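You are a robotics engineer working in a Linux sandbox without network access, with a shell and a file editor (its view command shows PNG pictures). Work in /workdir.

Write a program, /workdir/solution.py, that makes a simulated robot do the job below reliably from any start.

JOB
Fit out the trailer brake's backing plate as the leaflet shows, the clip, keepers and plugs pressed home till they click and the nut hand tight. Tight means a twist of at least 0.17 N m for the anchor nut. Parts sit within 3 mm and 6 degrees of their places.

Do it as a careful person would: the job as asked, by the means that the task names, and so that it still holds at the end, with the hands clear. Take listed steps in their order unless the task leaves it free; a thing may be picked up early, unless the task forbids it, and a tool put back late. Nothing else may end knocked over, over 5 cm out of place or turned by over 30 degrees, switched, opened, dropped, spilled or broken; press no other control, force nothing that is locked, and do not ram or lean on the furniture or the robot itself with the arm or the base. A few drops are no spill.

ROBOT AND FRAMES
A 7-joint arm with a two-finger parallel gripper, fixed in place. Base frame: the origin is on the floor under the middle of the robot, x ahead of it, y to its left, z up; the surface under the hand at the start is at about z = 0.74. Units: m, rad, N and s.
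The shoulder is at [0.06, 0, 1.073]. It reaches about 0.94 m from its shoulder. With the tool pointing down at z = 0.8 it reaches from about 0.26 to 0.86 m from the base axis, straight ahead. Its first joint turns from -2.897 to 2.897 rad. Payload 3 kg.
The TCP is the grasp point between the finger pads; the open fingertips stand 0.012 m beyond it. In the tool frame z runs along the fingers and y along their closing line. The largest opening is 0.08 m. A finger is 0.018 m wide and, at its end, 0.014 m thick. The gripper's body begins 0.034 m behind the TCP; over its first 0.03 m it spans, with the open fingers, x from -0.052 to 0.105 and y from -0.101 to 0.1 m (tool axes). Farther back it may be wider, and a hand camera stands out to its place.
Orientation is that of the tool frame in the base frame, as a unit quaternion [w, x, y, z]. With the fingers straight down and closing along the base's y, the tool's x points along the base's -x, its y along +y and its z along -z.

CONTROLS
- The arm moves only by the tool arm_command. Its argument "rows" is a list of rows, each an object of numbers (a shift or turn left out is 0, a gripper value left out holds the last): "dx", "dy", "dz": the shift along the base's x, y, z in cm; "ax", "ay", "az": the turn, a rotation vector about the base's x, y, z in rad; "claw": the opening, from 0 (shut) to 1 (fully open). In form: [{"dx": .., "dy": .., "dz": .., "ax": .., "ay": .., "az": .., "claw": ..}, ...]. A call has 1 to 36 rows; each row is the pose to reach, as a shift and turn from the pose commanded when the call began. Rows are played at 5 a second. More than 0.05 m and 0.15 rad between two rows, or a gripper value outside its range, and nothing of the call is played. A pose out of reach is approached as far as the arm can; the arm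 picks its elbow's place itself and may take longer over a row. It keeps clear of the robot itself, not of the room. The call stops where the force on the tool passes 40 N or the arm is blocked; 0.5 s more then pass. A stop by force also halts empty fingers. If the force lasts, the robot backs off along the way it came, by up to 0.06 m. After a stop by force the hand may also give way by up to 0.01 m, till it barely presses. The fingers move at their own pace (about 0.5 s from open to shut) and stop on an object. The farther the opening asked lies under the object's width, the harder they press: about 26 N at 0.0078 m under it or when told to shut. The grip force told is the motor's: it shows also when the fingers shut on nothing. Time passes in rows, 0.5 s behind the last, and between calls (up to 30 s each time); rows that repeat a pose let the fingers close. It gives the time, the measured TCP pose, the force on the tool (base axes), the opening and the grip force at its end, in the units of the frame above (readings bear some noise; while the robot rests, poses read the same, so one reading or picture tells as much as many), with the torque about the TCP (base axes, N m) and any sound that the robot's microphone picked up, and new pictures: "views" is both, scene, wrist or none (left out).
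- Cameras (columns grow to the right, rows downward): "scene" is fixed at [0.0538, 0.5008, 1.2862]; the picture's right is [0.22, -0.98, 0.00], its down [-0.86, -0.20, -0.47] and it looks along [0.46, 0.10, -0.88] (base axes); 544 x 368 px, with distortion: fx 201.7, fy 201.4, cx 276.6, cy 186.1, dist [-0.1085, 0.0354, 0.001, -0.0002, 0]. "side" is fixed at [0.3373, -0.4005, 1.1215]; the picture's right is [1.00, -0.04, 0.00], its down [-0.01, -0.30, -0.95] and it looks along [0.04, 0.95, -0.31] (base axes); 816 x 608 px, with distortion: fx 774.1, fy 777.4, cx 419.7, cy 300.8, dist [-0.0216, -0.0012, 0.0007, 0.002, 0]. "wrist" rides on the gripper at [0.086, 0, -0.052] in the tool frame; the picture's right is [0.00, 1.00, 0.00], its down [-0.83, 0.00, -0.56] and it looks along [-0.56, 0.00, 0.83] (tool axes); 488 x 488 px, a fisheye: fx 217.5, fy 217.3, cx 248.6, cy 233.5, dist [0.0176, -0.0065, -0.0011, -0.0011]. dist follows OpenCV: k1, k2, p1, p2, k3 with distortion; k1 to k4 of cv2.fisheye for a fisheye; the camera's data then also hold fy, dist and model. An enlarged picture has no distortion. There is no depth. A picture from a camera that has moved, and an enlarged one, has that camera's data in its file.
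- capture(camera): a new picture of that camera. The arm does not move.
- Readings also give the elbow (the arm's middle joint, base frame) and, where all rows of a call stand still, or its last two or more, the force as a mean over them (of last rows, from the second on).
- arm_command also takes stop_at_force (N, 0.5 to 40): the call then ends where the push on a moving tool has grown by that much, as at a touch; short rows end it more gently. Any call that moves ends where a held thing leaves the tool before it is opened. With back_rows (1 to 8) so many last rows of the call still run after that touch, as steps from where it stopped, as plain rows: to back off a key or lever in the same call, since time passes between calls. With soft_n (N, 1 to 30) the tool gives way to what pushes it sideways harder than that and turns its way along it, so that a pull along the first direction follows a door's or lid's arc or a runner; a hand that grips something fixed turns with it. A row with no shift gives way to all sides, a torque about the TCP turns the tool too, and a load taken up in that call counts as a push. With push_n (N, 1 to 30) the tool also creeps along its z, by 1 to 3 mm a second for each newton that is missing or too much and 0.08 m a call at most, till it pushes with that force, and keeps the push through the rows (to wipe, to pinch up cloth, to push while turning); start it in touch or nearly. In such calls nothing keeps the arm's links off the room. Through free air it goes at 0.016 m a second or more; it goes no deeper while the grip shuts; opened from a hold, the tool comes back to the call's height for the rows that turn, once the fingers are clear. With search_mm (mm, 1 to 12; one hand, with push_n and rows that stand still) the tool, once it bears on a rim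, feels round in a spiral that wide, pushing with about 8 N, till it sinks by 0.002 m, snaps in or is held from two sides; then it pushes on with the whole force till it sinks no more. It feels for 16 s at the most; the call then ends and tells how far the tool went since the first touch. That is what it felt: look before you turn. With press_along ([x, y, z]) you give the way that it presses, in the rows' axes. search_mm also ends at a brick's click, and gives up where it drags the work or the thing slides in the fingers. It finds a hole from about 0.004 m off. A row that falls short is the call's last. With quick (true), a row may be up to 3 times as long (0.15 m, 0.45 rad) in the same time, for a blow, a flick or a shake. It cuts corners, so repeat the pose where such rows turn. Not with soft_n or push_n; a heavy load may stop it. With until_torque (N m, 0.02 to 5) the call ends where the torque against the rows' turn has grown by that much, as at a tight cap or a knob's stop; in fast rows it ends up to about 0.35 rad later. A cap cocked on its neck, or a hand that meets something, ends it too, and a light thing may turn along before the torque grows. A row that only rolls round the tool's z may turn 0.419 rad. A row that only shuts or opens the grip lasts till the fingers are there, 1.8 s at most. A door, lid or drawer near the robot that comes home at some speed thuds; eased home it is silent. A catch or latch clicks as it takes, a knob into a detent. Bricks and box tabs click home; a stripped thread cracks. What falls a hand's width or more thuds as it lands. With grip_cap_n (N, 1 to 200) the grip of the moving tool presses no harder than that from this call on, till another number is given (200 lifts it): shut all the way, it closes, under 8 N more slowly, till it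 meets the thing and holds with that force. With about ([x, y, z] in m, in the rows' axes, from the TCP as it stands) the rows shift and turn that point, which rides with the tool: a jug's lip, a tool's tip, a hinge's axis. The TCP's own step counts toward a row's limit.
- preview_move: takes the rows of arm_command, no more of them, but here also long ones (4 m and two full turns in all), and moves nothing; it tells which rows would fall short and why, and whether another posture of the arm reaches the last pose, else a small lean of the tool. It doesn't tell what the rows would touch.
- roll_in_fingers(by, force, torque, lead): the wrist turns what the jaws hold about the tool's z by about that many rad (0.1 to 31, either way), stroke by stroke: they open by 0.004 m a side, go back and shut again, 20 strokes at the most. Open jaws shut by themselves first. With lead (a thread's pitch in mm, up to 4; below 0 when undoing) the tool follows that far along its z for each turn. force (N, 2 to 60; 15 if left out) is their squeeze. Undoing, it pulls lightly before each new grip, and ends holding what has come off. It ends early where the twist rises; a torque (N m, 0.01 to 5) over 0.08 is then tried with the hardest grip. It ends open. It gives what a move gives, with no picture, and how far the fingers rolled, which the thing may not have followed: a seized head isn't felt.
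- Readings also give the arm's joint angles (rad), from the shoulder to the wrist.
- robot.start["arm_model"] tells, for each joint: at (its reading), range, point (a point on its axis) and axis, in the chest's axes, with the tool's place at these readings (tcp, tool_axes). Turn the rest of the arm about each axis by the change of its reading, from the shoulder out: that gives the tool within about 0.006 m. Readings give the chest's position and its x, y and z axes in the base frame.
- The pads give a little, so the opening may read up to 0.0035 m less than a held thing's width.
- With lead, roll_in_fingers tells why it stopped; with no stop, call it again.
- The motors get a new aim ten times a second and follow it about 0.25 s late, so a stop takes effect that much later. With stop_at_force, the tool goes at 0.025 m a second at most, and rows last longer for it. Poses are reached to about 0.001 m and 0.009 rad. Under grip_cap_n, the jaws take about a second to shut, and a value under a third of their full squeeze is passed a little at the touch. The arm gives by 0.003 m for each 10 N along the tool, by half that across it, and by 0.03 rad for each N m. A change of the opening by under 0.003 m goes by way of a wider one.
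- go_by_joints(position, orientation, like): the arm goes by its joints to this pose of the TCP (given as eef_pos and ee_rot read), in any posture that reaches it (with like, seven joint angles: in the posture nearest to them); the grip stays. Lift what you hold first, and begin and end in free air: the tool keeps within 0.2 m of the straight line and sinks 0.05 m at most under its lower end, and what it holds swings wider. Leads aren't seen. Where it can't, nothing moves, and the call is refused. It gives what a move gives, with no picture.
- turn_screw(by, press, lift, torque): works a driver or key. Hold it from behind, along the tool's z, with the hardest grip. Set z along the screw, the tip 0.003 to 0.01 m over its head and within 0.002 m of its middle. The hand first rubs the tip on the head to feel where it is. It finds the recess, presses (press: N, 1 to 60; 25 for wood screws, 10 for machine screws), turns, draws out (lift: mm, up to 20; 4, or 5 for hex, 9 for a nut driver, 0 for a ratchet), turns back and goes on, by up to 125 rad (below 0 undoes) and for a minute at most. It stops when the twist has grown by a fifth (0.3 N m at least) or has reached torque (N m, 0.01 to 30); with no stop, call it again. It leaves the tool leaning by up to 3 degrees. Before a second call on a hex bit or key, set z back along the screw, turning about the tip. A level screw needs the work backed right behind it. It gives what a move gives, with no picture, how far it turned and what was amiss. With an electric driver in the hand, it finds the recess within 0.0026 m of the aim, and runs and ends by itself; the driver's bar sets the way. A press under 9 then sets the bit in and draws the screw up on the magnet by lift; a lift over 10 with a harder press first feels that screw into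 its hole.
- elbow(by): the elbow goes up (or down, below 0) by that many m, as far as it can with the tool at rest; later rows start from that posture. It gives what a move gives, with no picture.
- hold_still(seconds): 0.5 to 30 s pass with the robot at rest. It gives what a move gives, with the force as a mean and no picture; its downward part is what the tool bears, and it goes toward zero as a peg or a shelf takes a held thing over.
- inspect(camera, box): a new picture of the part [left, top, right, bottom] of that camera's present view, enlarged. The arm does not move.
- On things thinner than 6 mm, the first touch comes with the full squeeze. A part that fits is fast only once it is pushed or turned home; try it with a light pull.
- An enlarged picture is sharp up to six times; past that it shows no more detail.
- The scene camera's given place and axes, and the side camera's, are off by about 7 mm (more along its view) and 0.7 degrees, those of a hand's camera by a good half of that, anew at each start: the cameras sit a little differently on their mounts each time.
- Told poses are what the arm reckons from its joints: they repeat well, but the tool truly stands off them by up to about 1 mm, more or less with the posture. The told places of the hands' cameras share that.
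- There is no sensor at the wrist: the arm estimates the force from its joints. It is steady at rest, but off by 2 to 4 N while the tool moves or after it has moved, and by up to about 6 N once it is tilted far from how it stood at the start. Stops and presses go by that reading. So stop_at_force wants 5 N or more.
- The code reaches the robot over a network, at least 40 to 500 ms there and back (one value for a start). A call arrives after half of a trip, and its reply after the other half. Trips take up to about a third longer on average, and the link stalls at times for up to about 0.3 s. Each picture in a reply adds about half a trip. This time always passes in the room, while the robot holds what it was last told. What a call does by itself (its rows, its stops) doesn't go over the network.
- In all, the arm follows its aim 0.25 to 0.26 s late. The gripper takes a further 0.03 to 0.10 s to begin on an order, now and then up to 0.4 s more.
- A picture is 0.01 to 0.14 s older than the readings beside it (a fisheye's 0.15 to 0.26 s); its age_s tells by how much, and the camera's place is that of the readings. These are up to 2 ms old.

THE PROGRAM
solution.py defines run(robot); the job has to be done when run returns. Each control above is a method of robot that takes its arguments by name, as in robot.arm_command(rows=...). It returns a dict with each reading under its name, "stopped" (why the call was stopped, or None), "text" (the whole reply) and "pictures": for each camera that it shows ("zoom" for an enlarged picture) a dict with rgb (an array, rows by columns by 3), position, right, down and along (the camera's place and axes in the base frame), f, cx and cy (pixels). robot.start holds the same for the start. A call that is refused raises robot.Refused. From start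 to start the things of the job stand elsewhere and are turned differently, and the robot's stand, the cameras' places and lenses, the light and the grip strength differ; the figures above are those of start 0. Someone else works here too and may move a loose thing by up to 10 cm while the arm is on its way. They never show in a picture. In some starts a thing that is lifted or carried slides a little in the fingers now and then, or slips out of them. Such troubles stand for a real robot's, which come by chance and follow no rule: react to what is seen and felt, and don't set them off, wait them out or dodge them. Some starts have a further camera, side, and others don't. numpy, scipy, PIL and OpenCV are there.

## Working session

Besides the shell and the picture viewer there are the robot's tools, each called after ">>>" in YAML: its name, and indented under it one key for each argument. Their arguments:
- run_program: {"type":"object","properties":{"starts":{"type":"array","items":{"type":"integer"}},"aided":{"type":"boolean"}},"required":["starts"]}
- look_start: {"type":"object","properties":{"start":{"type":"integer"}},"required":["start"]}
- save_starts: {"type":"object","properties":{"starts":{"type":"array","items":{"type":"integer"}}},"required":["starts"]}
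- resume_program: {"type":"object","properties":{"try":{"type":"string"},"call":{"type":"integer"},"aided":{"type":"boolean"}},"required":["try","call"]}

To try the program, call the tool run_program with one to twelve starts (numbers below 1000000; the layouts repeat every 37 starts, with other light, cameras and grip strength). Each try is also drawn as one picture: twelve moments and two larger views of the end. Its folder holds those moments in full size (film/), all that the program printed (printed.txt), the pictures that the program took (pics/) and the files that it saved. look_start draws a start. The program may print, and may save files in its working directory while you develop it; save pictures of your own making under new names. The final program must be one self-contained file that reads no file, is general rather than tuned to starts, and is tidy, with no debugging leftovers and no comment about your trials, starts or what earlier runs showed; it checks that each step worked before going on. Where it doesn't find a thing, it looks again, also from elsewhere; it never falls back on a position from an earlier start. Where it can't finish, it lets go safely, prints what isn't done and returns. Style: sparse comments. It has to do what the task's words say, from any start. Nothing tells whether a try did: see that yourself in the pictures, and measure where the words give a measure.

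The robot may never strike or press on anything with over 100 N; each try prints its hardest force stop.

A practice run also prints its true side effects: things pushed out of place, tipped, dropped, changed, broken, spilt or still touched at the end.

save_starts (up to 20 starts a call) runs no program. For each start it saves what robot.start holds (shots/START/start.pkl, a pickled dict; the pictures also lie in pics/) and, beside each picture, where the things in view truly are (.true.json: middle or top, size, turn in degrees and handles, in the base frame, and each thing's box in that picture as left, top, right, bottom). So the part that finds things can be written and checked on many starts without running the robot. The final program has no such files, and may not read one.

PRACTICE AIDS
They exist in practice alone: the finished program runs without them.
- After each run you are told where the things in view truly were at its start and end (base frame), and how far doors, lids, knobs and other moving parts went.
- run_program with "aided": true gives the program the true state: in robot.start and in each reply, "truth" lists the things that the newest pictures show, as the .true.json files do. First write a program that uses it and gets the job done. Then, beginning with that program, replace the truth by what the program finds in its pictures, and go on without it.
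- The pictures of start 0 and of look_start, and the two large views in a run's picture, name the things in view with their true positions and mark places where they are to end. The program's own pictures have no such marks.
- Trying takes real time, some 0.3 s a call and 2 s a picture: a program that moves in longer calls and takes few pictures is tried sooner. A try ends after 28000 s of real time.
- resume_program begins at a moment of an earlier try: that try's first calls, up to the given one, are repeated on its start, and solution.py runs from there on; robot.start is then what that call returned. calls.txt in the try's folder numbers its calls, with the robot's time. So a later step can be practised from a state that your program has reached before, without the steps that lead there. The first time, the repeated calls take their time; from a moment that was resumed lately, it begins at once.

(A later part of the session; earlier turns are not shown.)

```bash
cd /workdir && sed -n 330,580p src/d_see.py
```

```text
    seen = [materials(sample(v.rgb, v.project(points[v.sees(points)])[None]), v.white)["neutral"][0]
            for v in views if v.sees(points).any()]
    return np.concatenate(seen + [[0.5]]).mean()


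def glance(judge, T, reach):
    """The best score of a pose shifted across the view by up to so many pixels, and the shifted pose."""
    kind, view = judge.kind, judge.view
    score, shift = judge.scan((round_probes if kind.round else probes)(view, kind, T), reach)
    return score, shifted(T, view.cam[:3, :2] @ shift * kind.scale)


def ranged(bench, judge, T, eye):
    """A round part's pose, moved along the first line of sight to where a second picture shows it."""
    kind, ray = judge.kind, unit(T[:3, 3] - eye)
    options = []
    for depth in np.arange(-12, 21, 2) * MM:
        there = shifted(T, depth * ray)
        gap = bench.gap(kind, there)
        rests = abs(gap) < 1.5 * MM
        if depth == 0 or gap > -1.5 * MM:
            score = glance(judge, there, 1)[0] - 0.1 * (not rests) - 0.03 * (depth != 0)
            options.append((score, shifted(there, -gap * rests * Z)))
    return max(options, key=lambda option: option[0])[1]


def tipped(bench, judges, kind, T):
    """The likeliest poses near T of a shoe or the lever that lies across something."""
    eye, middle = judges[0].view.cam[:3, 3], apply(T, kind.middle)
    turns = [rot(tilt * heading(a)) @ rot(yaw * Z) for tilt in (0.15, 0.3, 0.46, 0.64)
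             for a in np.arange(0, 2 * np.pi, 0.17 / tilt) for yaw in (-0.16, -0.08, 0, 0.08, 0.16)]
    guesses = [glance(judges[0], bench.settle(kind, pose(middle, R @ T[:3, :3]) @ pose(-kind.middle), eye), 9) for R in turns]
    ray = unit(middle - eye)
    guesses = [shifted(T, depth * ray) for _, T in sorted(guesses, key=lambda guess: -guess[0])[:10]
               for depth in np.arange(-20, 21, 5) * MM]
    return sorted(guesses, key=lambda T: -sum(judge.rate(T, 1) for judge in judges))[:3]


def recognise(bench, views, kind, near, reach, fine=False):
    """The likeliest pose of such a part within reach of a point."""
    judges = [Judge(bench, view, kind, near, reach) for view in views]
    first, scale = judges[0], kind.scale * (0.4 if fine else 0.7)

    def assess(T, leaning):
        tilt = 0.15 if leaning or kind.name == "adjuster" else 0.002 if kind.round else 0.04
        sigma = [0.005, 0.005, 0.002 if leaning else 0.001, tilt, tilt, 0.15]
        fit = polish(views, kind, T, sigma, scale)
        if not kind.round:
            slid = [fit @ pose(R=rot(a * Z)) for a in np.radians(np.arange(-7.5, 8, 1.5))]
            fit = polish(views, kind, max(slid, key=judges[-1].rate), sigma, scale)
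        quality = np.mean([judge.rate(fit) for judge in judges])
        quality -= 0.015 * leaning + (0.07 if kind.round and not bench.bears(kind, fit) else 0)
        if "shoe" in kind.name:
            grey = greyness(views, apply(fit, kind.lining))
            quality += 0.2 * (grey - 0.5) * (1 if kind.name == "grey shoe" else -1)
        return Part(kind, fit, quality)

    guesses = []
    for R, leaning in attitudes(kind):
        score, T = glance(first, pose(near - R @ kind.middle, R), first.reach)
        guesses.append((score - 0.03 * leaning, leaning, T))
    guesses.sort(key=lambda guess: -guess[0])
    results, tried = [], {False: [], True: []}
    for score, leaning, T in guesses:
        if score < guesses[0][0] - 0.12 or (results and score < 0.35):
            break
        mark = T[:3, 2 if kind.round else 0]
        if len(tried[leaning]) == 2 + fine or any(
                (abs(mark @ m) if kind.reversible else mark @ m) > 0.92 for m in tried[leaning]):
            continue
        tried[leaning].append(mark)
        T = bench.settle(kind, T, first.view.cam[:3, 3])
        if kind.round and fine:
            T = ranged(bench, judges[-1], T, first.view.cam[:3, 3])
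        results += [assess(T @ pose(R=rot(spin * Z)), leaning) for spin in ((0, 0.35, 0.7) if kind.name == "nut" else (0,))]
    best = max(results, key=lambda part: part.quality)
    if fine and not kind.round and best.quality < 0.7:
        results += [assess(T, True) for T in tipped(bench, judges, kind, best.T)]
    return max(results, key=lambda part: part.quality)


# ---------------------------------------------------------------- taking stock

class Mosaic:
    """The pictures laid side by side on one level of the plate's frame."""
    STEP = 2 * MM

    def __init__(self, bench, views, level):
        self.views = [view for view in views if view.dist is None]
        self.grid = np.dstack(np.meshgrid(np.arange(*TABLE_X, self.STEP), np.arange(TABLE_Y[0] - 0.02, 0.4, self.STEP)))
        self.points = apply(bench.frame, np.dstack([self.grid, np.full(self.grid.shape[:2], level)]))
        rgb = np.full(self.points.shape, 128, np.uint8)
        best = np.zeros(self.grid.shape[:2])
        self.source, self.plain = np.full(best.shape, -1), np.zeros(best.shape, bool)
        self.px = np.zeros(self.grid.shape, int)
        for k, view in enumerate(self.views):
            u = bench.local(view.on_level(view.size * np.array([[0, 0], [0, 1], [1, 0], [1, 1]]), self.points[0, 0, 2]))[:, 0]
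            strip = np.s_[:, slice(*np.searchsorted(self.grid[0, :, 0], [u.min(), u.max()]))]
            points = self.points[strip]
            if not points.size:
                continue
            px = view.project(points)
            worth = unit(view.cam[:3, 3] - points)[..., 2] * view.sees(points)
            take = worth > best[strip]
            rgb[strip][take] = sample(cv2.GaussianBlur(view.rgb, (0, 0), 1.0), px)[take]
            best[strip][take], self.source[strip][take], self.px[strip][take] = worth[take], k, px[take]
            self.plain[strip][take] = bench.plain(view, px[take])
        self.like = materials(rgb, views[0].white)
        self.open = self.source >= 0

    def explain(self, shape, T, margin=2):
        """Strikes out what the shape covers, and so many pixels round it."""
        for k, view in enumerate(self.views):
            mine = self.source == k
            if mine.any():
                mask = cv2.dilate(silhouette(view, shape, T).astype(np.uint8), disc(margin * CELL))
                self.open[mine] &= mask[self.px[mine][:, 1], self.px[mine][:, 0]] == 0

    def stencil(self, points, yaw, half):
        mask = np.zeros((2 * half + 1, 2 * half + 1), np.float32)
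        spots = np.round(points[:, :2] @ rot(yaw * Z)[:2, :2].T / self.STEP).astype(int) + half
        mask[spots[:, 1], spots[:, 0]] = 1
        return mask

    def seeds(self, kind, area, count):
        """Places with enough of the part's colours."""
        own = (np.minimum(sum(self.like[name] for name in kind.materials), 1) * self.open * area).astype(np.float32)
        if kind.round:
            fit = np.subtract(*(cv2.GaussianBlur(own, (0, 0), k * kind.radius / self.STEP) for k in (0.45, 1.3)))
        else:
            stencils = (self.stencil(kind.cloud - kind.middle, yaw, int(kind.radius / self.STEP) + 2)
                        for yaw in np.arange(0, 2 * np.pi, 0.25))
            fit = 0
            for stencil in stencils:
                fit = np.maximum(fit, cv2.filter2D(own, -1, stencil / stencil.sum(), borderType=cv2.BORDER_CONSTANT) - 0.3)
        found = []
        while len(found) < count and fit.max() > 0.1:
            at = np.unravel_index(fit.argmax(), fit.shape)
            found.append(self.points[at])
            fit[norm(self.grid - self.grid[at]) < 1.3 * kind.radius] = 0
        return found


def find_leaflet(bench, views):
    """The leaflet's pose, from where its lower edge meets the mat."""
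    mosaic = Mosaic(bench, views, TABLE)
    behind = mosaic.grid[..., 1] > BOARD_Y[1] + 0.005
    paper = ((1 - 2 * mosaic.like["mat"]) * (mosaic.open & behind)).astype(np.float32)
    u, v = np.mgrid[-0.24:0.24:MM, -0.02:0.04:MM].reshape(2, -1)
    within = (abs(u) < 0.21) & (v > 0)
    best = 0.25, None
    for yaw in np.arange(-0.8, 0.8, 0.03):
        inner, outer = (mosaic.stencil(np.c_[u, v][m], yaw, 124) for m in (within, ~within))
        fit = cv2.filter2D(paper, -1, 0.5 * (inner / inner.sum() - outer / outer.sum()), borderType=cv2.BORDER_CONSTANT)
        at = np.unravel_index(fit.argmax(), fit.shape)
        if fit[at] > best[0]:
            best = fit[at], pose(mosaic.points[at], bench.frame[:3, :3] @ rot(yaw * Z))
    return best[1]


def best_views(views, kind, centre):
    """The pictures that show most of a part's surroundings, the sharper and steeper ones first."""
    around = centre + kind.radius * np.array([0 * Z] + [heading(a) for a in np.arange(8) * np.pi / 4])
    ranked = sorted(((v.sees(around, 6).mean(), unit(v.cam[:3, 3] - centre)[2] - 0.3 * (v.dist is not None), k)
                     for k, v in enumerate(views)), reverse=True)
    return [views[k] for n, (share, worth, k) in enumerate(ranked) if n == 0 or (
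        share > (0.9 if kind.round else 0.3) and worth > 0.6 and views[k].dist is None)][:2 if kind.round else 3]


RIVALS = [("brown shoe", "grey shoe"), ("lever",), ("magnet",), ("washer",), ("adjuster",), ("keeper",),
          ("red spring",), ("green spring",), ("plug", "seat", "clip", "nut")]


def take_stock(bench, views):
    """Finds the loose parts anew, but for those that were seen closely and are still there."""
    bench.parts = [p for p in bench.parts if p.fitted or p.confirmed and Judge(
        bench, best_views(views, p.kind, p.centre)[0], p.kind, p.centre, 0).rate(p.T, 2) > CONVINCING]
    mosaic = Mosaic(bench, views, BOARD + 9 * MM)
    for part in bench.parts:
        mosaic.explain(part.kind.shape, part.T)
    if bench.leaflet is not None:
        mosaic.explain(LEAFLET, bench.leaflet, 12)
    for names in RIVALS:
        kinds = [KINDS[name] for name in names if bench.missing(KINDS[name])]
        candidates = []
        for kind in kinds:
            for seed in mosaic.seeds(kind, mosaic.plain, sum(map(bench.missing, kinds)) + (3 if kind.round else 0)):
                chosen = best_views(views, kind, seed)
                for view in chosen:
                    view.blockers = bench.blockers(seed) if kind.round else []
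                candidates.append(recognise(bench, chosen, kind, seed, 0.35 * kind.radius + 0.004))
        for part in sorted(candidates, key=lambda part: -part.quality):
            clash = any(norm((part.centre - p.centre)[:2]) < (0.015 if part.kind.round else 0.04)
                        for p in bench.parts if p.kind.name in names)
            if part.quality > CONVINCING and bench.missing(part.kind) and not clash:
                bench.parts.append(part)
                mosaic.explain(part.kind.shape, part.T)


def find_on_plate(bench, views, kind):
    """The likeliest places of a loose part of this kind on the plate or against it."""
    reach = 0.018 if kind.round else 0.03
    marks = np.arange(-8, 9) * 1.8 * reach
    candidates, found = [], []
    for seed in (apply(bench.plate, [u, v, 0.012]) for u in marks for v in marks):
        if views and bench.on_plate(seed, 0.012 if kind.round else 0.05):
            chosen = best_views(views, kind, seed)
            for view in chosen:
                view.blockers = bench.blockers(seed)
            candidates.append(recognise(bench, chosen, kind, seed, reach))
    for part in sorted(candidates, key=lambda part: -part.quality):
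        if not any(p.kind is kind and norm(p.centre - part.centre) < min(kind.radius, 0.025) for p in bench.parts + found):
            found.append(part)
    return found[:4]


def find_in_hand(bench, view, kind, hold):
    """The pose of a part that was last seen in the fingers at hold, and the share of its edges that show."""
    firm = 0.004 if kind.round and kind.name != "adjuster" else 0.02
    sigma = in_axes(view.tool, [1.5 * MM, 0.7 * MM, 1.5 * MM, firm, 0.03, firm])
    expected = apply(view.tool @ hold, kind.middle)
    judge = Judge(bench, view, kind, expected, 0.008)
    sharp = view.facing(expected, 1.3 * kind.radius + 0.008, 0.3 * kind.scale)
    down = unit(-view.tool[2, :3] * [1, 0, 1])
    turn = min(0.15, 0.003 / kind.radius)
    slides = [view.tool @ pose(sunk * MM * down, rot(turns * turn * Y)) @ hold
              for sunk in np.arange(-4, 11) for turns in range(-3, 4)]
    fits = []
    for k, fit in enumerate([view.tool @ hold] + sorted(slides, key=lambda guess: -judge.rate(guess))[:4]):
        for _ in range(1 + (k > 0)):
            fit = polish([view], kind, fit, sigma, 0.3 * kind.scale)
        edges = support(sharp, kind.shape, fit)[0]
        fits.append((edges + 0.5 * judge.rate(fit) - 0.08 * (k > 0) - 0.2 * norm(difference(fit, view.tool @ hold)[3:]),
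                     edges, fit))
    _, edges, T = max(fits, key=lambda found: found[0])

    # One picture tells little of a small part's distance, and parts slide downward rather than sideways.
    moved_by, ray = apply(T, kind.middle) - expected, unit(expected - view.cam[:3, 3])
    across = norm(np.cross(moved_by, ray))
    axes = np.array([np.cross(Y, down) / (0.5 * MM), down / (0.5 * MM + across)]) @ view.tool[:3, :3].T
    nearer = -(axes @ ray) @ (axes @ moved_by) / (norm(axes @ ray) ** 2 + (kind.radius / 4e-5) ** 2)
    return shifted(T, kind.round * nearer * ray), edges
```

```bash
cd /workdir && cat src/e_plan.py
```

```text
# ---------------------------------------------------------------- planning grasps

MARGINS = (1 * MM, 2 * MM, 4 * MM, 7 * MM)
CRAMPED = {1 * MM: 0.7, 2 * MM: 0.25, 4 * MM: 0.08, 7 * MM: 0.0}
FLIPPED = pose(R=rot(np.pi * X))

# The round band that the fingers take: its radius and its ends along the axis, in mm.
BANDS = {"green spring": (10.9, -4.5, 4.5), "magnet": (24.9, -10, 9), "clip": (9, -6.8, 6), "plug": (10.95, -2.45, 7.5),
         "seat": (10.95, -2.7, 2.7), "red spring": (8.45, -9, 9), "keeper": (10.95, -5.4, 4.6),
         "washer": (21.95, -1.6, 1.6), "nut": (11.1, -5, 5), "adjuster": (7, 13, 31)}


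def spun(angle):
    return pose(R=rot(angle * Z))


class Obstacles:
    """The heights that the hand has to stay above."""

    def __init__(self, bench, without=None, extra=None):
        self.into = inv(bench.frame)
        self.heights = bench.heights(without)
        if extra is not None:
            bench.stamp(self.heights, bench.local(extra))
        self.grown = [cv2.dilate(self.heights, disc(margin)) for margin in MARGINS]

    def depth(self, T, points, margin=0):
        """How far the points at T dip into the obstacles, widened by that one of the margins."""
        local = apply(self.into @ T, points)
        return (self.grown[margin][cells(local)] - local[:, 2]).max()

    def room(self, T, *gaps):
        """The widest margin that the hand at T keeps, or 0."""
        points, corners = hand_points(*gaps)
        if self.depth(T, corners) > -0.7 * MM:
            return 0
        local = apply(self.into @ T, points)
        index, lowest = cells(local), local[:, 2] - 0.7 * MM
        kept = 0
        for margin, grown in zip(MARGINS, self.grown):
            if (grown[index] > lowest).any():
                break
            kept = margin
        return kept


class Grasp:
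    """The tool's pose in the part's frame, and the width between the pads."""

    def __init__(self, G, width, cost, spins=(0.0,), slant=0.0, askew=0.0):
        self.G, self.width, self.cost, self.spins, self.slant = G, width, cost, spins, slant
        self.askew = pose(R=rot(askew * X))
        self.span = width + 0.02 * abs(np.sin(askew))


class Reach:
    """A chosen grasp: the tool's pose in the part's frame before and after the fingers shut."""

    def __init__(self, part, grasp, T, opening):
        self.before = inv(part.T) @ T
        self.after = self.before @ inv(grasp.askew)
        self.width, self.span, self.opening = grasp.width, grasp.span, opening


def band_grasps(kind, slants, corners=False):
    """Grasps across a round part, with the tool at these slants to the part's axis."""
    radius, low, high = np.array(BANDS[kind.name]) * MM
    along = np.linspace(-0.5, 0.5, 21) * (high - low)
    spins = np.radians(np.arange(30 * corners, 360, 60 if kind.name == "nut" else 15))
    width = 2 * radius / np.cos(np.pi / 6 * corners)
    grasps = []
    for slant in np.radians(slants):
        R = STRAIGHT_DOWN @ rot(slant * Y)
        for x in (0, -3, 3, -6, 6) if abs(slant) > 0.45 else (0,):
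            for z in (2, 4, 6, 7.5, 9, 10, 10.6, 11.2) if x == 0 else (6, 9, 10.6):
                spot = np.array([x, 0, z]) * MM
                line = spot + along[:, None] * R[2]
                length = ((abs(line[:, 0]) < 8 * MM) & (abs(line[:, 2] - 3.5 * MM) < 8.2 * MM)).mean() * (high - low)
                if length >= min(0.6 * (high - low), 6 * MM):
                    cost = 1.5 * max(0, 1 - length / min(high - low, 0.016)) + 0.02 * abs(x) + 0.01 * z + 0.6 * corners
                    grasps.append(Grasp(pose((low + high) / 2 * Z - R @ spot, R), width, cost, spins, slant))
    return grasps


def end_grasps(width, back, cost=0.0):
    """Grasps on two faces square to a round part's axis, the pads' tips so far back from the axis."""
    R = np.array([Y, Z, X]).T
    return [Grasp(pose(-R[:, 2] * (FINGERTIP + back), R @ rot(turn * Z)), width, cost, np.radians(np.arange(0, 360, 10)))
            for turn in (0, np.pi)]


def arc_grasps(kind, slants, askews=(0,)):
    """Grasps across the lever's bow or a shoe's rim; askew ones tip the part as the fingers shut."""
    if kind.name == "lever":
        angles, best, leeway, radius, tips, width = np.arange(141, 241, 2), 195, 25, 59.9 * MM, 1.2 * MM, 18 * MM
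    else:
        angles, best, leeway, radius, tips, width = np.arange(-39, 55, 3), 6, 11, 121.7 * MM, 23.2 * MM, 7 * MM
    if kind.name == "brown shoe":
        angles, best = 180 - angles, 180 - best
    grasps = []
    for angle, turn, slant, askew in itertools.product(angles, (-90, 90), np.radians(slants), np.radians(askews)):
        R = attitude(np.radians(angle + turn)) @ rot(slant * Y)
        outward = heading(np.radians(angle))
        dip = max(0, (R @ rot(askew * X))[:, 2] @ outward)  # The inner finger then hangs lower, over the web.
        if dip > 0.25:
            continue
        tip = radius * outward + (tips + 9 * MM * abs(np.sin(slant)) + 0.024 * dip) * Z
        off_centre = abs(angle - best) / leeway
        cost = min(off_centre ** 2, off_centre) + 2 * abs(slant) + 3 * abs(askew)
        grasps.append(Grasp(pose(tip - FINGERTIP * R[:, 2], R), width, cost, askew=askew))
    return grasps


def fitting_grasps(kind):
    """The grasps in which a part can be put in its place."""
    if not kind.round:
        return [grasp for grasp in arc_grasps(kind, (0, -12, 12, -24, 24)) if grasp.cost < 1.5]
    if kind.name == "adjuster":
        return end_grasps(5.8 * MM, 8.2 * MM)
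    grasps = band_grasps(kind, (0,) if kind.name in ("nut", "washer") else (0, -8, 8, -16, 16))
    for grasp in grasps:
        grasp.cost += 4 * abs(grasp.slant)
    return grasps


def moving_grasps(kind):
    """All grasps that hold a part, each with a guess at the cost of the pose it can be set down in."""
    if not kind.round:
        askews = (0,) if kind.name == "lever" else (0, -12, 12, -24, 24, -34, 34)
        return [(0, grasp) for grasp in arc_grasps(kind, (0, -15, 15, -30, 30, 45), askews)]
    slants = range(-100, 101, 5) if kind.reversible else range(-180, 180, 5)
    grasps = band_grasps(kind, slants) + band_grasps(kind, slants, True) * (kind.name == "nut")
    if kind.name == "adjuster":
        return [(0, grasp) for grasp in grasps + fitting_grasps(kind)]
    beyond = [max(grasp.slant - 0.8, -0.5 - grasp.slant, 0) for grasp in grasps]
    ends = end_grasps(np.ptp(kind.cloud[:, 2]), -5 * MM, 0.8) if kind.radius < 0.02 else []
    return [(2 * round(b / 1.57 + 0.3) + 6 * min(b % 1.57, 0.3) ** 2, grasp) for b, grasp in zip(beyond, grasps)] + [
        (2, grasp) for grasp in ends]


def matched(kind, goal, T):
    """Of the poses that are as good as the goal for a round part, the one nearest to T."""
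    if not kind.round:
        return goal
    axis = goal[:3, 2] * (np.sign(goal[:3, 2] @ T[:3, 2]) if kind.reversible else 1)
    return pose(goal[:3, 3], swing(T[:3, 2], axis) @ T[:3, :3])


def sits_at(kind, goal, T):
    miss = difference(T @ pose(kind.middle), matched(kind, goal, T) @ pose(kind.middle))
    return norm(miss[:3]) < 2.5 * MM and norm(miss[3:]) < np.radians(5)


def way_out(T):
    """The most upward direction in which open fingers leave a part."""
    return unit(Z - T[2, 1] * T[:3, 1])


def levelled(kind, T):
    """A round part's pose, turned about its own axis till its y is level."""
    return T @ spun(bearing(T[2, :3])) if kind.round and kind.name != "nut" and abs(T[2, 2]) < 0.999 else T


def at_rest(kind, T):
    """The attitude into which a part falls when it is let go on a level surface."""
    if kind.round:
        rest = np.round(angle_between(T[:3, 2], Z) / (np.pi / 2)) * np.pi / 2
        axis = np.sin(rest) * unit(T[:3, 2] * [1, 1, 0]) + np.cos(rest) * Z
        return pose(T[:3, 3], swing(T[:3, 2], axis) @ T[:3, :3])
    return pose(apply(T, kind.middle), swing(T[:3, 2], Z) @ T[:3, :3]) @ pose(-kind.middle)


class Planner:
    def __init__(self, arm, bench):
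        self.arm, self.bench = arm, bench
        self.failed = []

    def strain(self, T):
        """The cost of a tool pose for the arm, infinite if it is out of reach."""
        if T[2, 2] > -0.45 or not self.arm.reaches(T):
            return np.inf
        spare, _, sway, roll = self.arm.posture(T)
        tried = sum(norm(difference(T, F) * [1, 1, 1, 0.04, 0.04, 0.04]) < 0.012 for F in self.failed)
        return (0.5 * (1 + T[2, 2]) + 10 * max(0, 0.03 - spare) + 0.1 * sway ** 2 + 0.015 * abs(roll - self.arm.roll)
                + 0.6 * tried)

    def holds(self, obstacles, kind, poses, width, bound):
        """Those of the tool poses that are free and cheaper than the bound: cost, pose and opening to use."""
        found = []
        for T in poses:
            if T[2, 2] > -0.45:
                continue
            best = bound, None
            for spare, extra in ((8 * MM, 0), (5.5 * MM, 0.3)):
                gaps = (width + spare, width)[:1 + (kind.round and kind.name != "adjuster")]
                room = obstacles.room(T, *gaps)
                if room and abs(T[2, 1]) > 0.05:
                    room = min([room] + [obstacles.room(shifted(T, d * way_out(T)), gaps[0]) for d in (0.008, 0.025)])
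                if room and CRAMPED[room] + extra < best[0]:
                    best = CRAMPED[room] + extra, gaps[0]
                if room > 1.5 * MM:
                    break
            cost = best[0] + self.strain(T) if best[1] else bound
            if cost < bound:
                found.append((cost, T, best[1]))
        return sorted(found, key=lambda hold: hold[0]) + [(np.inf, None, None)]

    def taking(self, obstacles, kind, T, grasp, bound):
        sides = [T] + [T @ FLIPPED] * kind.reversible
        poses = [levelled(kind, side) @ spun(spin) @ grasp.G @ grasp.askew for side in sides for spin in grasp.spins]
        return self.holds(obstacles, kind, poses, grasp.span, bound)[0]

    def placing(self, obstacles, kind, goal, G, width):
        """The best tool pose that has a part, held with G, in its place."""
        if kind.name == "adjuster":
            down = goal @ spun(bearing(-goal[2, :3]))
            poses = [down @ side @ spun(-bearing(G[:3, 2])) @ G for side in (np.eye(4), FLIPPED)]
        elif kind.round:
            G = FLIPPED @ G if kind.reversible and G[2, 2] > 0 else G
            poses = [goal @ spun(spin) @ G for spin in np.radians(np.arange(0, 360, 10))]
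        else:
            poses = [goal @ G]
        return self.holds(obstacles, kind, poses, width, 9)[0]

    def around_goal(self, part, goal):
        return Obstacles(self.bench, part, None if part.kind.round else apply(goal, part.kind.cloud))

    def around_part(self, part):
        """The obstacles for taking a part, and the part as it rests on the map."""
        gap = self.bench.gap(part.kind, part.T)
        resting = Part(part.kind, shifted(part.T, -gap * Z) if -5 * MM < gap < 2 * MM else part.T)
        return Obstacles(self.bench, part, None if part.kind.round else apply(resting.T, part.kind.cloud)), resting

    def direct(self, part, goal):
        """How to take the part so that it can go straight to its place."""
        (here, resting), there = self.around_part(part), self.around_goal(part, goal)
        best = 3.0, None
        for grasp in sorted(fitting_grasps(part.kind), key=lambda grasp: grasp.cost):
            if grasp.cost >= best[0]:
                break
            cost, T, opening = self.taking(here, part.kind, resting.T, grasp, best[0] - grasp.cost)
            if T is not None:
                cost += grasp.cost + self.placing(there, part.kind, goal, grasp.G, grasp.width)[0]
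                if cost < best[0]:
                    best = cost, Reach(resting, grasp, T, opening)
        return best[1]

    def indirect(self, part):
        """How to take the part so that it can be set down more handily."""
        kind = part.kind
        (here, resting), there = self.around_part(part), Obstacles(self.bench, part)
        takes, bound = [], np.inf
        for guess, grasp in sorted(moving_grasps(kind), key=lambda option: option[0] + option[1].cost):
            if grasp.cost + guess > bound:
                break
            cost, T, opening = self.taking(here, kind, resting.T, grasp, 3)
            if T is not None:
                takes.append((cost + grasp.cost + guess, cost + grasp.cost, Reach(resting, grasp, T, opening)))
                bound = min(bound, takes[-1][0] + 0.8)
        spots = self.free_spots(there, kind, part.centre)[:3]
        best = np.inf, None
        for _, cost, reach in sorted(takes, key=lambda take: take[0])[:20]:
            cost += self.laying(there, spots, kind, reach.after, reach.width, hasty=True)[0]
            if cost < best[0]:
                best = cost, reach
        return best[1]

    def drawing(self, part, reach):
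        """Where a far shoe or lever can be drawn to, low over the table: the tool's pose and the lift on the way."""
        kind, obstacles, start = part.kind, Obstacles(self.bench, part), part.T @ reach.before
        body = np.vstack([apply(inv(G), kind.sparse) for G in (reach.before, reach.after)] + [hand_points(reach.width)[0]])
        toward, options = bearing(self.arm.shoulder - part.centre), []
        for far, way, turn in itertools.product(np.arange(0.03, 0.2, 0.015), np.arange(-1.5, 1.6, 0.25), (0, -0.35, 0.35)):
            step = np.r_[far * heading(toward + way), turn * Z]
            there = nudged(start, step) @ inv(reach.before)
            under = obstacles.grown[3][cells(self.bench.local(apply(there, kind.sparse)))]
            if TABLE - MM < under.min() and under.max() < BOARD + MM:
                there = shifted(there, obstacles.depth(there, kind.sparse) * Z)
                lift = 4 * MM + max(obstacles.depth(nudged(start, t * step), body, 2) for t in np.linspace(0, 1, 12))
                out = norm((there @ reach.before)[:2, 3] - self.arm.shoulder[:2])
                options.append((10 * max(out - 0.72, 0) + 2 * far + 0.5 * abs(turn) + 15 * lift, there, lift))
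        best = np.inf, None
        for cost, there, lift in sorted(options, key=lambda option: option[0])[:30]:
            T = there @ reach.before
            if cost < best[0] and lift < 0.04 and self.arm.reaches(T) and obstacles.room(T, reach.opening):
                best = min(best, (cost + self.next_take(obstacles, kind, there), (T, lift)), key=lambda option: option[0])
        return best[1]

    def freer_places(self, obstacles, part):
        """The shifts that would leave a part easier to grasp, each with its cost."""
        kind, floor, shifts = part.kind, cv2.erode(obstacles.grown[0], disc(3 * MM)), []
        upright = part.T @ FLIPPED if kind.round and part.T[2, 2] < 0 else part.T
        points = self.bench.local(apply(part.T, kind.cloud))
        beyond = floor.copy()  # What the part already leans on or lies under is not in its way.
        beyond[cells(points)] = np.minimum(floor[cells(points)], points[:, 2].min())
        beyond = -closed(-beyond)
        for way in np.arange(16) * np.pi / 8:
            for far in np.arange(1, 13) * 5 * MM:
                there = shifted(part.T, far * heading(way))
                points = self.bench.local(apply(there, kind.cloud))
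                if (points[:, 2] - beyond[cells(points)]).min() < -1 * MM or floor[cells(points)].min() < TABLE - MM:
                    break
                drop = (points[:, 2] - floor[cells(points)]).min()
                if round(far / MM) in (15, 20, 30, 45, 60) and drop > -1 * MM:
                    unsure = 40 * drop + 0.5 * (not self.bench.bears(kind, shifted(there, -drop * Z)))
                    cost = self.next_take(obstacles, kind, shifted(upright, far * heading(way)))
                    shifts.append((cost + unsure + (8 * far if cost < 2.5 else 0.5 - 8 * far), far * heading(way)))
        return sorted(shifts, key=lambda shift: shift[0])

    def touches(self, obstacles, part, shift):
        """Poses in which the shut fingers can move a part along, from behind or by pressing on it, with their costs."""
        body, ahead = apply(part.T, part.kind.sparse), unit(shift)
        low, high = body[:, 2].min(), body[:, 2].max()
        summit, hand = body[body[:, 2] > high - 0.5 * MM].mean(0), hand_points(0)[0]
        leeway = min(high - low - 3 * MM, 0.6 * (high - low))
        offsets = [0 * X] + [0.6 * part.kind.radius * heading(a) for a in np.arange(8) * np.pi / 4] * int(abs(part.T[2, 2]) > 0.99)
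        for turn, lean in itertools.product(range(0, 360, 30), [0 * X] + [0.3 * heading(a) for a in np.arange(6) * np.pi / 3]):
            R = attitude(bearing(ahead) + np.radians(turn), lean)
            tips = hand @ R.T
            foot = tips[tips[:, 2] < tips[:, 2].min() + 0.3 * MM].mean(0)
            places = [(0.3 + 0.7 * (high - low > 8 * MM) + 20 * norm(offset), summit + offset, 0) for offset in offsets]
            if turn % 90 == 0:
                behind = ((part.centre - body) @ ahead).max() + ((tips - foot)[tips[:, 2] < foot[2] + high - low] @ ahead).max()
                places.append((0, np.r_[(part.centre - (behind + 3 * MM) * ahead)[:2], low + 1.2 * MM], leeway))
            for cost, place, allowed in places:
                T = pose(place - foot, R)
                rise = -np.inf
                for t in np.linspace(0, 1, 5):
                    if rise < allowed - MM:
                        rise = max(rise, obstacles.depth(shifted(T, t * (shift + 3 * MM * ahead)), hand, 1))
                if rise < allowed - MM and self.arm.reaches(shifted(T, shift)):
                    T = shifted(T, max(0, rise + 1.2 * MM) * Z * (allowed > 0))
                    yield cost + self.strain(T) + norm(lean), T, allowed == 0

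    def shoving(self, part):
        """How to shove a part that can't be grasped: the tool's pose, whether it presses on top, and the shift."""
        obstacles, resting = self.around_part(part)
        best = np.inf, None
        for cost, shift in self.freer_places(obstacles, resting)[:25]:
            if cost < best[0]:
                for effort, T, pressing in self.touches(obstacles, resting, shift):
                    best = min(best, (cost + effort, (T, pressing, shift)), key=lambda option: option[0])
        return best[1]

    def free_spots(self, obstacles, kind, near):
        """Flat, open places within easy reach, the best first."""
        heights = obstacles.heights
        steps = cv2.dilate(heights, np.ones((3, 3))) - cv2.erode(heights, np.ones((3, 3))) > 1.5 * MM
        flat, wide = (cv2.distanceTransform((~mask).astype(np.uint8), cv2.DIST_L2, 3)[::8, ::8] * CELL
                      for mask in (steps | (heights > BOARD + MM), heights > BOARD + 6 * MM))
        grid = np.dstack([*np.mgrid[:MAP_SIZE[0]:8, :MAP_SIZE[1]:8] * CELL + MAP_CORNER[:, None, None], heights[::8, ::8]])
        points = apply(self.bench.frame, grid)
        out = norm((points - self.arm.shoulder)[..., :2])
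        worth = np.minimum(wide, 0.11) - 0.06 * norm(points - near) - 0.3 * np.maximum(abs(out - 0.58) - 0.08, 0)
        worth[(flat < min(kind.radius, 0.06) + 0.012) | (out > 0.75) | (out < 0.34) | (abs(grid[..., 0]) > 0.5)
              | (abs(grid[..., 1] - 0.04) > 0.2)] = -9
        spots = []
        while len(spots) < 10 and worth.max() > -9:
            spots.append(points[np.unravel_index(worth.argmax(), worth.shape)])
            worth[norm(points - spots[-1]) < 0.04] = -9
        return spots

    def next_take(self, obstacles, kind, T):
        """The cost of taking up a part again that was let go at T, in a grasp that brings it on."""
        T = at_rest(kind, T)
        T = shifted(T, -self.bench.gap(kind, T) * Z)
        if kind.round and kind.name != "adjuster" and abs(T[2, 2]) < 0.5:
            grasps = band_grasps(kind, (-40, 56), kind.name == "nut")
            grasps = [grasp for grasp in grasps if grasp.cost < 1 and abs(inv(grasp.G)[0, 3]) < 3 * MM][::2]
        else:
            grasps = sorted(fitting_grasps(kind), key=lambda grasp: grasp.cost)[:8]
        best = 2.5
        for grasp in grasps:
            best = min(best, self.taking(obstacles, kind, T, grasp, best)[0])
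            if best < 0.3:
                break
        return best

    def laying(self, obstacles, spots, kind, G, width, hasty=False):
        """How to set down a part held with G as near upright as can be: the cost, the tool's pose and the opening."""
        if kind.reversible and G[2, 2] > 0:
            G = FLIPPED @ G
        rests = [(np.pi / 2, 0)] if kind.name == "adjuster" else [(0, 0), (np.pi / 2, 2), (np.pi, 4)][:3 if kind.round else 1]
        options = []
        for tilt in np.radians(np.arange(-40, 54, 3)):
            R = attitude(0) @ rot(tilt * Y)
            lean = angle_between((R @ G[:3, :3].T)[:, 2], Z)
            options += [(cost + 16 * (lean - rest) ** 2 + 0.2 * tilt ** 2, R) for rest, cost in rests if abs(lean - rest) < 0.35]
        best = np.inf, None, None
        for cost, R in sorted(options, key=lambda option: option[0]):
            body = apply(pose(R=R) @ inv(G), kind.sparse)
            foot = np.r_[apply(pose(R=R) @ inv(G), kind.middle)[:2], body[:, 2].min()]
            tips, corners = (points @ R[2] - foot[2] for points in (FINGER_POINTS, hand_points(width)[1]))
            drop = max(1.2 * MM - tips.min(), 0)
            cost += 120 * drop
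            if drop > 4 * MM or corners.min() + drop < -8 * MM:
                continue
            for k, spot in enumerate(spots):
                bound = best[0] - cost - 0.03 * k - 0.3
                if bound < 0:
                    break
                poses = [pose(spot + drop * Z, rot(yaw * Z)) @ pose(-foot, R) for yaw in np.radians(np.arange(0, 360, 30))]
                poses = [T for T in poses if obstacles.depth(T @ inv(G), kind.sparse, 2) < MM]
                for found, T, opening in self.holds(obstacles, kind, poses, width, bound)[:-1]:
                    found += cost + 0.03 * k
                    if found < best[0] - 0.3:
                        found += 0 if hasty else self.next_take(obstacles, kind, T @ inv(G))
                        best = min(best, (found, T, opening), key=lambda option: option[0])
        return best
```

```bash
cd /workdir && sed -n 1,320p src/f_job.py
```

```text
# ---------------------------------------------------------------- the job

class Step:
    """A part's place on the plate or the lever, and the heights above it (mm) at which it meets its pins."""

    def __init__(self, name, at, height, entries, fastening=None):
        self.kind, self.fastening, self.on_lever = KINDS[name], fastening, at == POST
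        self.place = pose(np.r_[at, height] * MM, rot(np.pi / 2 * Y) if name == "adjuster" else None)
        self.entries = np.array(entries) * MM


STEPS = ([Step("lever", (0, 0), 0, (24.1, 14)), Step("green spring", POST, 14.1, (43,)),
          Step("magnet", POST, 30.2, (30.8,)), Step("clip", POST, 47.8, (10,), "press"),
          Step("brown shoe", (0, 0), 0, (39.7, 11.7)), Step("grey shoe", (0, 0), 0, (39.7, 11.7))]
         + [Step("plug", at, 10.25, (7.1,), "press") for at in SOCKETS] + [Step("adjuster", CRADLE, 18, (13.4, 6.7))]
         + [Step("seat", at, 24.6, (36.3,)) for at in HOLD_PINS]
         + [Step("red spring", at, 38.8, (30.2,)) for at in HOLD_PINS]
         + [Step("keeper", at, 55.6, (8,), "press") for at in HOLD_PINS]
         + [Step("washer", STUD, 23.8, (19.6,)), Step("nut", STUD, 31.2, (16.6,), "screw")])

STANDOFF = 0.045
TOUCH = 7
NUT_LEAD, NUT_TORQUE = 1.3, 0.32


class Stuck(Exception):
    """The job can't go on."""


class Job:
    def __init__(self, robot):
        self.robot, self.arm = robot, Arm(robot)
        self.bench = self.planner = None
        self.held = self.hold = self.width = self.sighted = None
        self.lever = np.eye(4)
        self.surveys, self.mislaid = 0, False

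    # ------------------------------------------------------------ getting about

    def outline(self):
        """Points on the hand and on what it holds."""
        hand = hand_points(FULLY_OPEN, 0.04, 0)[0]
        return hand if self.held is None else np.vstack([hand, apply(self.hold, self.held.kind.sparse)])

    def travel(self, T, claw=None):
        """Goes to T over the top of everything, and no higher than need be with a small part. True if the arm got there."""
        arm, points, obstacles = self.arm, self.outline(), Obstacles(self.bench, self.held)
        if self.held is None:
            arm.raise_elbow()
        low = self.held is not None and self.held.kind.round
        levels = [(level, level) for level in np.arange(0.075, 0.34, 0.025)]
        if low:
            levels += [(first, last) for last in np.arange(0.02, 0.1, 0.01) for first in (0.02, last)]

        def lowest(P):
            return P[2, 3] + (points @ P[2, :3]).min() - self.bench.plate[2, 3]

        def raised(P, level):
            return arm.within_reach(shifted(P, (level - lowest(P)) * Z)) if lowest(P) < level else P

        for first, last in sorted(set(levels), key=lambda level: level[0] + 2 * level[1]):
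            corners = [raised(arm.aim, first), raised(T, last)]
            way = arm.route(corners, 0.012 if low else 0.025, 0.15)
            way = way[next(k for k, P in enumerate(way) if P is corners[0]):]
            if all(lowest(P) > (0.015 if low else 0.06) and obstacles.depth(P, points, 3) < -0.005 for P in way):
                break
        log("level", first, last) if low else None  # dev
        corners = [P for P in [corners[0]] * low + corners if P is not arm.aim and P is not T]
        if arm.go(*corners, T, rest=1, claw=claw):
            return True
        log("travel failed", arm.stopped)  # dev
        if "left the tool" not in str(arm.stopped):
            self.planner.failed.append(T)
        return False

    def slide(self, T, zones=(0,), force=TOUCH):
        """Goes straight to T till something is touched, slowly at these distances from T."""
        start = self.arm.aim
        way = difference(start, T)
        left, poses = norm(way[:3]), []
        while left > 0:
            left = max(0, left - (1 * MM if any(-3 * MM < left - zone < 4.5 * MM for zone in zones) else 3.5 * MM))
            poses.append(nudged(T, way * left / norm(way[:3])))
        return self.arm.play(poses, touching=True, stop_at_force=force)

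    def back_out(self, distance=STANDOFF):
        self.arm.go(*(shifted(self.arm.aim, d * way_out(self.arm.aim)) for d in (min(0.01, distance / 2), distance)),
                    step=0.012, rest=1)

    # ------------------------------------------------------------ looking

    def find_plate(self):
        arm = self.arm
        for toward, out in ((0.65, 0.5), (0.3, 0.55), (1.0, 0.55), (0.65, 0.62), (-0.2, 0.5), (1.5, 0.5)):
            arm.go(pose(arm.shoulder * [1, 1, 0] + out * heading(toward) + 1.08 * Z,
                        attitude(toward, 0.3 * heading(toward + np.pi / 2))), rest=1)
            found = blue_centre(arm.picture(), PLATE_LEVEL - 3 * MM)
            if found is None:
                continue
            plate = pose(np.r_[found[0][:2], PLATE_LEVEL], rot((found[1] - np.pi / 2) * Z))
            views = []
            for yaw, tilt, distance, slant in ((-1.5, 0, 0.27, 0.35), (-0.6, 0.3, 0.25, 0.1), (0.4, 0, 0.26, 0.45),
                                               (1.4, -0.25, 0.3, 0.55), (2.2, 0.2, 0.26, 0.15), (3.1, 0, 0.27, 0.35)):
                T = viewpoint(plate[:3, 3], distance, slant, bearing(plate[:3, 3] - arm.shoulder) + yaw, tilt)
                arm.go(arm.within_reach(T), rest=1)
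                views.append(arm.picture(apply(plate, [0.135 * heading(a) for a in np.arange(8) * np.pi / 4])))
            stages = ([(PLATE_CENTRE, r) for r in (30, 16, 8, 4)] + [(PLATE_ROUGHLY, r) for r in (8, 5, 3)]
                      + [(PLATE, r) for r in (5, 4, 3, 2, 2)])
            # With the plate in the middle of each picture, the camera's roll can't be told from the plate's turn.
            plate, mount_error = fit_plate_and_mount(views, plate, np.eye(4), stages, 0.0003)
            if np.mean([support(view, PLATE, plate)[0] for view in views]) > 0.5:
                arm.mount_error, arm.white = mount_error, plate_grey(views, plate)
                return plate, views
        raise Stuck("the backing plate was not found")

    def sweep(self, plate, along, across):
        """Pictures of the whole bench from a row of places."""
        arm, views = self.arm, []
        for u in along + np.linspace(-0.37, 0.43, 5):
            options = [viewpoint(apply(plate, [u, across, TABLE]), 0.35, slant, bearing(-plate[:3, 0]), tilt)
                       for slant, tilt in ((0.1, 0.25), (0.2, 0.1), (0.3, 0), (0.45, -0.15), (0, 0.4), (-0.2, 0.5))]
            T = next((T for T in options if arm.reaches(T, 0.01)), arm.within_reach(options[0]))
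            if self.bench:
                self.travel(T, FULLY_OPEN)
            else:
                arm.go(T, rest=1)
            views.append(arm.picture())
            for vs in ((-0.25, 0.04), (0.0, 0.29)):
                views.append(arm.picture(apply(plate, [(u + du, v, TABLE) for du in (-0.12, 0.12) for v in vs])))
        return views

    def get_bearings(self):
        plate, close = self.find_plate()
        views = self.sweep(plate, 0, 0)
        stages = [(PLATE, r) for r in (12, 8, 8, 5, 5, 4, 3, 2, 2)]
        plate, self.arm.mount_error = fit_plate_and_mount(close + views[3:12], plate, self.arm.mount_error, stages, 0.007)
        for view in views:
            view.cam = view.told @ self.arm.mount_error
        self.bench = Bench(plate)
        self.planner = Planner(self.arm, self.bench)
        self.bench.leaflet = find_leaflet(self.bench, views)
        self.bench.chart()
        take_stock(self.bench, views)
        log("plate", plate[:3, 3] / MM, difference(self.arm.mount_error, np.eye(4)) / MM, self.bench.leaflet is not None)  # dev
        log_stock(self.bench)  # dev

    def plate_moved(self, wide):
        wide.blockers = [(p.kind.shape, p.T) for p in self.bench.parts if p.fitted or p is self.held]
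        return self.bench.follow_plate(wide)

    def search_plate(self, kind):
        """Looks for a part that has fallen among the fitted ones."""
        arm, bench, views = self.arm, self.bench, []
        rim = apply(bench.plate, [PLATE_RADIUS * heading(a) + 0.02 * Z for a in np.arange(8) * np.pi / 4])
        for turn in (-2.1, 0, 2.1):
            over = apply(bench.plate, 0.045 * heading(turn + self.surveys))
            options = [viewpoint(over, 0.27, 0, bearing(over - arm.shoulder) + yaw, tilt)
                       for tilt in (0.3, 0.2, 0.45) for yaw in (0, 3.1, 1.5, -1.5)]
            if self.travel(next((T for T in options if arm.reaches(T, 0.01)), arm.within_reach(options[0])), FULLY_OPEN):
                if not views:
                    self.plate_moved(arm.picture())
                views.append(arm.picture(rim))
        keep("plate", views, self, kind.name)  # dev
        found = []
        for part in find_on_plate(bench, views, kind):
            log("on plate", bench.local(part.centre) / MM, tilt_of(part.T), part.quality)  # dev
            bench.parts.append(part)
            if self.examine(part):
                bench.parts.remove(part)
                found.append(part)
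                if part.quality > 0.6:
                    break
        bench.parts += sorted(found, key=lambda part: -part.quality)[:1]

    def survey(self, kind):
        """Takes stock anew, and searches the plate as well if a part of this kind is missing."""
        self.surveys, self.mislaid = self.surveys + 1, False
        along, across = ((0.07, 0.04), (0, 0), (-0.07, -0.08))[self.surveys % 3]
        views = self.sweep(self.bench.frame, along, across)
        keep("survey", views, self)  # dev
        take_stock(self.bench, views)
        for part in [p for p in self.bench.parts if p.kind is kind and not p.confirmed and p.quality < 0.65]:
            self.examine(part)
        if self.bench.missing(kind):
            self.search_plate(kind)
        log_stock(self.bench)  # dev

    def viewpoints(self, part):
        """Two tool poses from which a part shows well, from different sides."""
        arm, kind, centre = self.arm, part.kind, part.centre
        obstacles, hand = Obstacles(self.bench), self.outline()
        others = Obstacles(self.bench, part)
        marks = apply(part.T, kind.sparse[::12]) + 3 * MM * Z
        usual = 0.55 - 2 * kind.radius
        options = []
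        for yaw, slant, tilt, farther in itertools.product(np.radians(np.arange(0, 360, 20)), (0, 0.25, -0.3),
                                                           (0, -0.25, -0.5, 0.25), (1, 1.35)):
            distance = farther * (0.17 + 0.8 * kind.radius)
            T = viewpoint(centre, distance, usual + slant, yaw, tilt)
            if -0.1 < usual + slant + tilt < 0.85 - kind.radius / distance and arm.reaches(T, 0.012):
                eye = arm.camera(T)[:3, 3]
                sight = self.bench.local(marks[:, None] + np.linspace(0.02, 0.6, 40)[:, None] * (eye - marks)[:, None])
                blocked = (others.heights[cells(sight)] > sight[..., 2]).any(1).mean()
                sway, roll = arm.posture(T)[2:]
                options.append((2 * blocked + 0.5 * abs(tilt) + abs(slant) + farther + 0.2 * abs(sway), roll,
                                unit(eye - centre), T))
        chosen, roll, first = [], arm.roll, None
        for _ in range(2):
            options.sort(key=lambda o: o[0] + 0.07 * abs(o[1] - roll) + (
                0 if first is None else 3 * max(0, 1.3 * usual - angle_between(o[2], first))))
            for _, roll, first, T in options:
                if obstacles.depth(T, hand, 3) < -0.008:
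                    chosen.append(T)
                    break
        return chosen

    def picture_of(self, part, margin):
        view = self.arm.picture(apply(part.T, part.kind.sparse), margin)
        view.blockers = self.bench.blockers(part.centre, part)
        return view

    def examine(self, part):
        """Looks closely at a part and corrects its kind and pose. Gives the pictures, or None if it isn't there."""
        views = [self.picture_of(part, part.play + 0.008) for T in self.viewpoints(part) if self.travel(T, FULLY_OPEN)]
        self.bench.parts.remove(part)
        names = next(names for names in RIVALS if part.kind.name in names)
        kinds = [part.kind] + [KINDS[name] for name in names if name != part.kind.name and KINDS[name].count > sum(
            p.kind.name == name and (p.fitted or p.confirmed) for p in self.bench.parts)
            and not self.bench.on_plate(part.centre, 0.01)]
        if not views:
            return None
        results = [recognise(self.bench, views, kind, part.centre, part.play, fine=True) for kind in kinds]
        found = max(results, key=lambda found: found.quality + 0.02 * (found.kind is part.kind))
        keep("examine", views, self, part.kind.name, part.T, found.kind.name, found.T)  # dev
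        log("examine", part.kind.name, [(r.kind.name, round(r.quality, 2)) for r in results], "moved",  # dev
            (found.centre - part.centre) / MM, "tilt", tilt_of(found.T), "gap", self.bench.gap(found.kind, found.T) / MM)  # dev
        if found.quality < self.bench.convincing(found):
            return None
        part.kind, part.T, part.quality, part.confirmed, part.play = found.kind, found.T, found.quality, True, found.play
        self.bench.parts.append(part)
        return views

    def find(self, kind):
        """A loose part of this kind and close pictures of it."""
        bench = self.bench
        if abs(self.arm.twist) > 1.7:
            toward = bearing(bench.plate[:3, 3] - self.arm.shoulder)
            if self.travel(pose(self.arm.shoulder + 0.52 * heading(toward) - 0.06 * Z, attitude(toward + 0.8))):
                self.arm.untwist()
                log("untwisted", self.arm.twist)  # dev
        for look in range(4):
            if look or self.mislaid:
                self.survey(kind)
            loose = [p for p in bench.parts if p.kind is kind and not p.fitted]
            loose.sort(key=lambda p: norm(p.centre - self.arm.shoulder) + 0.2 * p.tries - 0.5 * bench.on_plate(p.centre))
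            for part in loose:
                views = self.examine(part)
                if not views:
                    break
                if part.kind is kind:
                    return part, views
        raise Stuck(f"no {kind.name} was found")

    # ------------------------------------------------------------ taking up and setting down

    def take(self, part, views, reach):
        """Grasps a part. True if it is between the fingers."""
        arm, kind = self.arm, part.kind
        T = part.T @ reach.before
        if not self.travel(shifted(T, STANDOFF * way_out(T)), reach.opening):
            self.planner.failed.append(T)
            return False
        view = self.picture_of(part, 0.008)
        fit = polish([view], kind, part.T, [0.002] * 3 + [0.0005] * 3, 0.4 * kind.scale)
        quality = Judge(self.bench, view, kind, part.centre, 0).rate(fit)
        astray = norm(np.cross(fit[:3, 3] - part.T[:3, 3], unit(part.centre - view.cam[:3, 3])))
        keep("pregrasp", [view], self, kind.name, part.T, fit)  # dev
        log("pregrasp", round(quality, 2), "shift", (fit[:3, 3] - part.T[:3, 3]) / MM, "astray", astray / MM,  # dev
            "tool tilt", tilt_of(T @ FLIPPED), "hold", inv(reach.after)[:3, 3] / MM, "open", reach.opening / MM)  # dev
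        if quality > 0.7 * CONVINCING and astray < 2 * MM:
            part.T = polish(views + [view, view], kind, part.T, [0.001] * 3 + [0.0005] * 3, 0.4 * kind.scale)
        elif not part.doubted:
            part.doubted = True  # Moved, or only hidden from here: the next close look tells.
            return False
        part.doubted = False
        T = part.T @ reach.before
        arm.go(shifted(T, 0.028 * way_out(T)), step=0.01)
        arm.aim = arm.at
        self.slide(T)
        miss = difference(arm.at, T)
        if norm(miss[:3]) < 2.5 * MM:
            if arm.stopped:
                arm.go(shifted(arm.at, 0.6 * MM * way_out(T)))
            arm.grip(0)
            log("gripped", miss / MM, arm.opening / MM, reach.width / MM, arm.force)  # dev
            if reach.width - 4.5 * MM < arm.opening < reach.span + 2.5 * MM:
                self.held, self.width, self.hold = part, reach.width, inv(reach.after)
                return True
            arm.grip(reach.opening)
        log("take failed", miss / MM, arm.stopped)  # dev
        self.planner.failed.append(T)
        self.back_out()
        return False

    def lift(self):
        rises = (2, 6, 11, 18, 26, 33, 36, 36) if self.held.kind.round else (2, 6, 11, 18, 28, 40, 52, 60, 62, 62)
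        self.arm.play([shifted(self.arm.aim, rise * MM * Z) for rise in rises])
        return self.look_in_hand() is not None

    def still_held(self):
        arm = self.arm
        if self.held and (arm.squeeze < 5 or "left the tool" in str(arm.stopped)):
            arm.wait(1.0)
        if self.held and arm.opening < max(self.width - 12 * MM, 1.5 * MM):
            log("lost", self.held.kind.name, self.bench.local(arm.at[:3, 3]) / MM)  # dev
            self.bench.parts.remove(self.held)
            self.held, self.mislaid = None, True
        return self.held is not None
```

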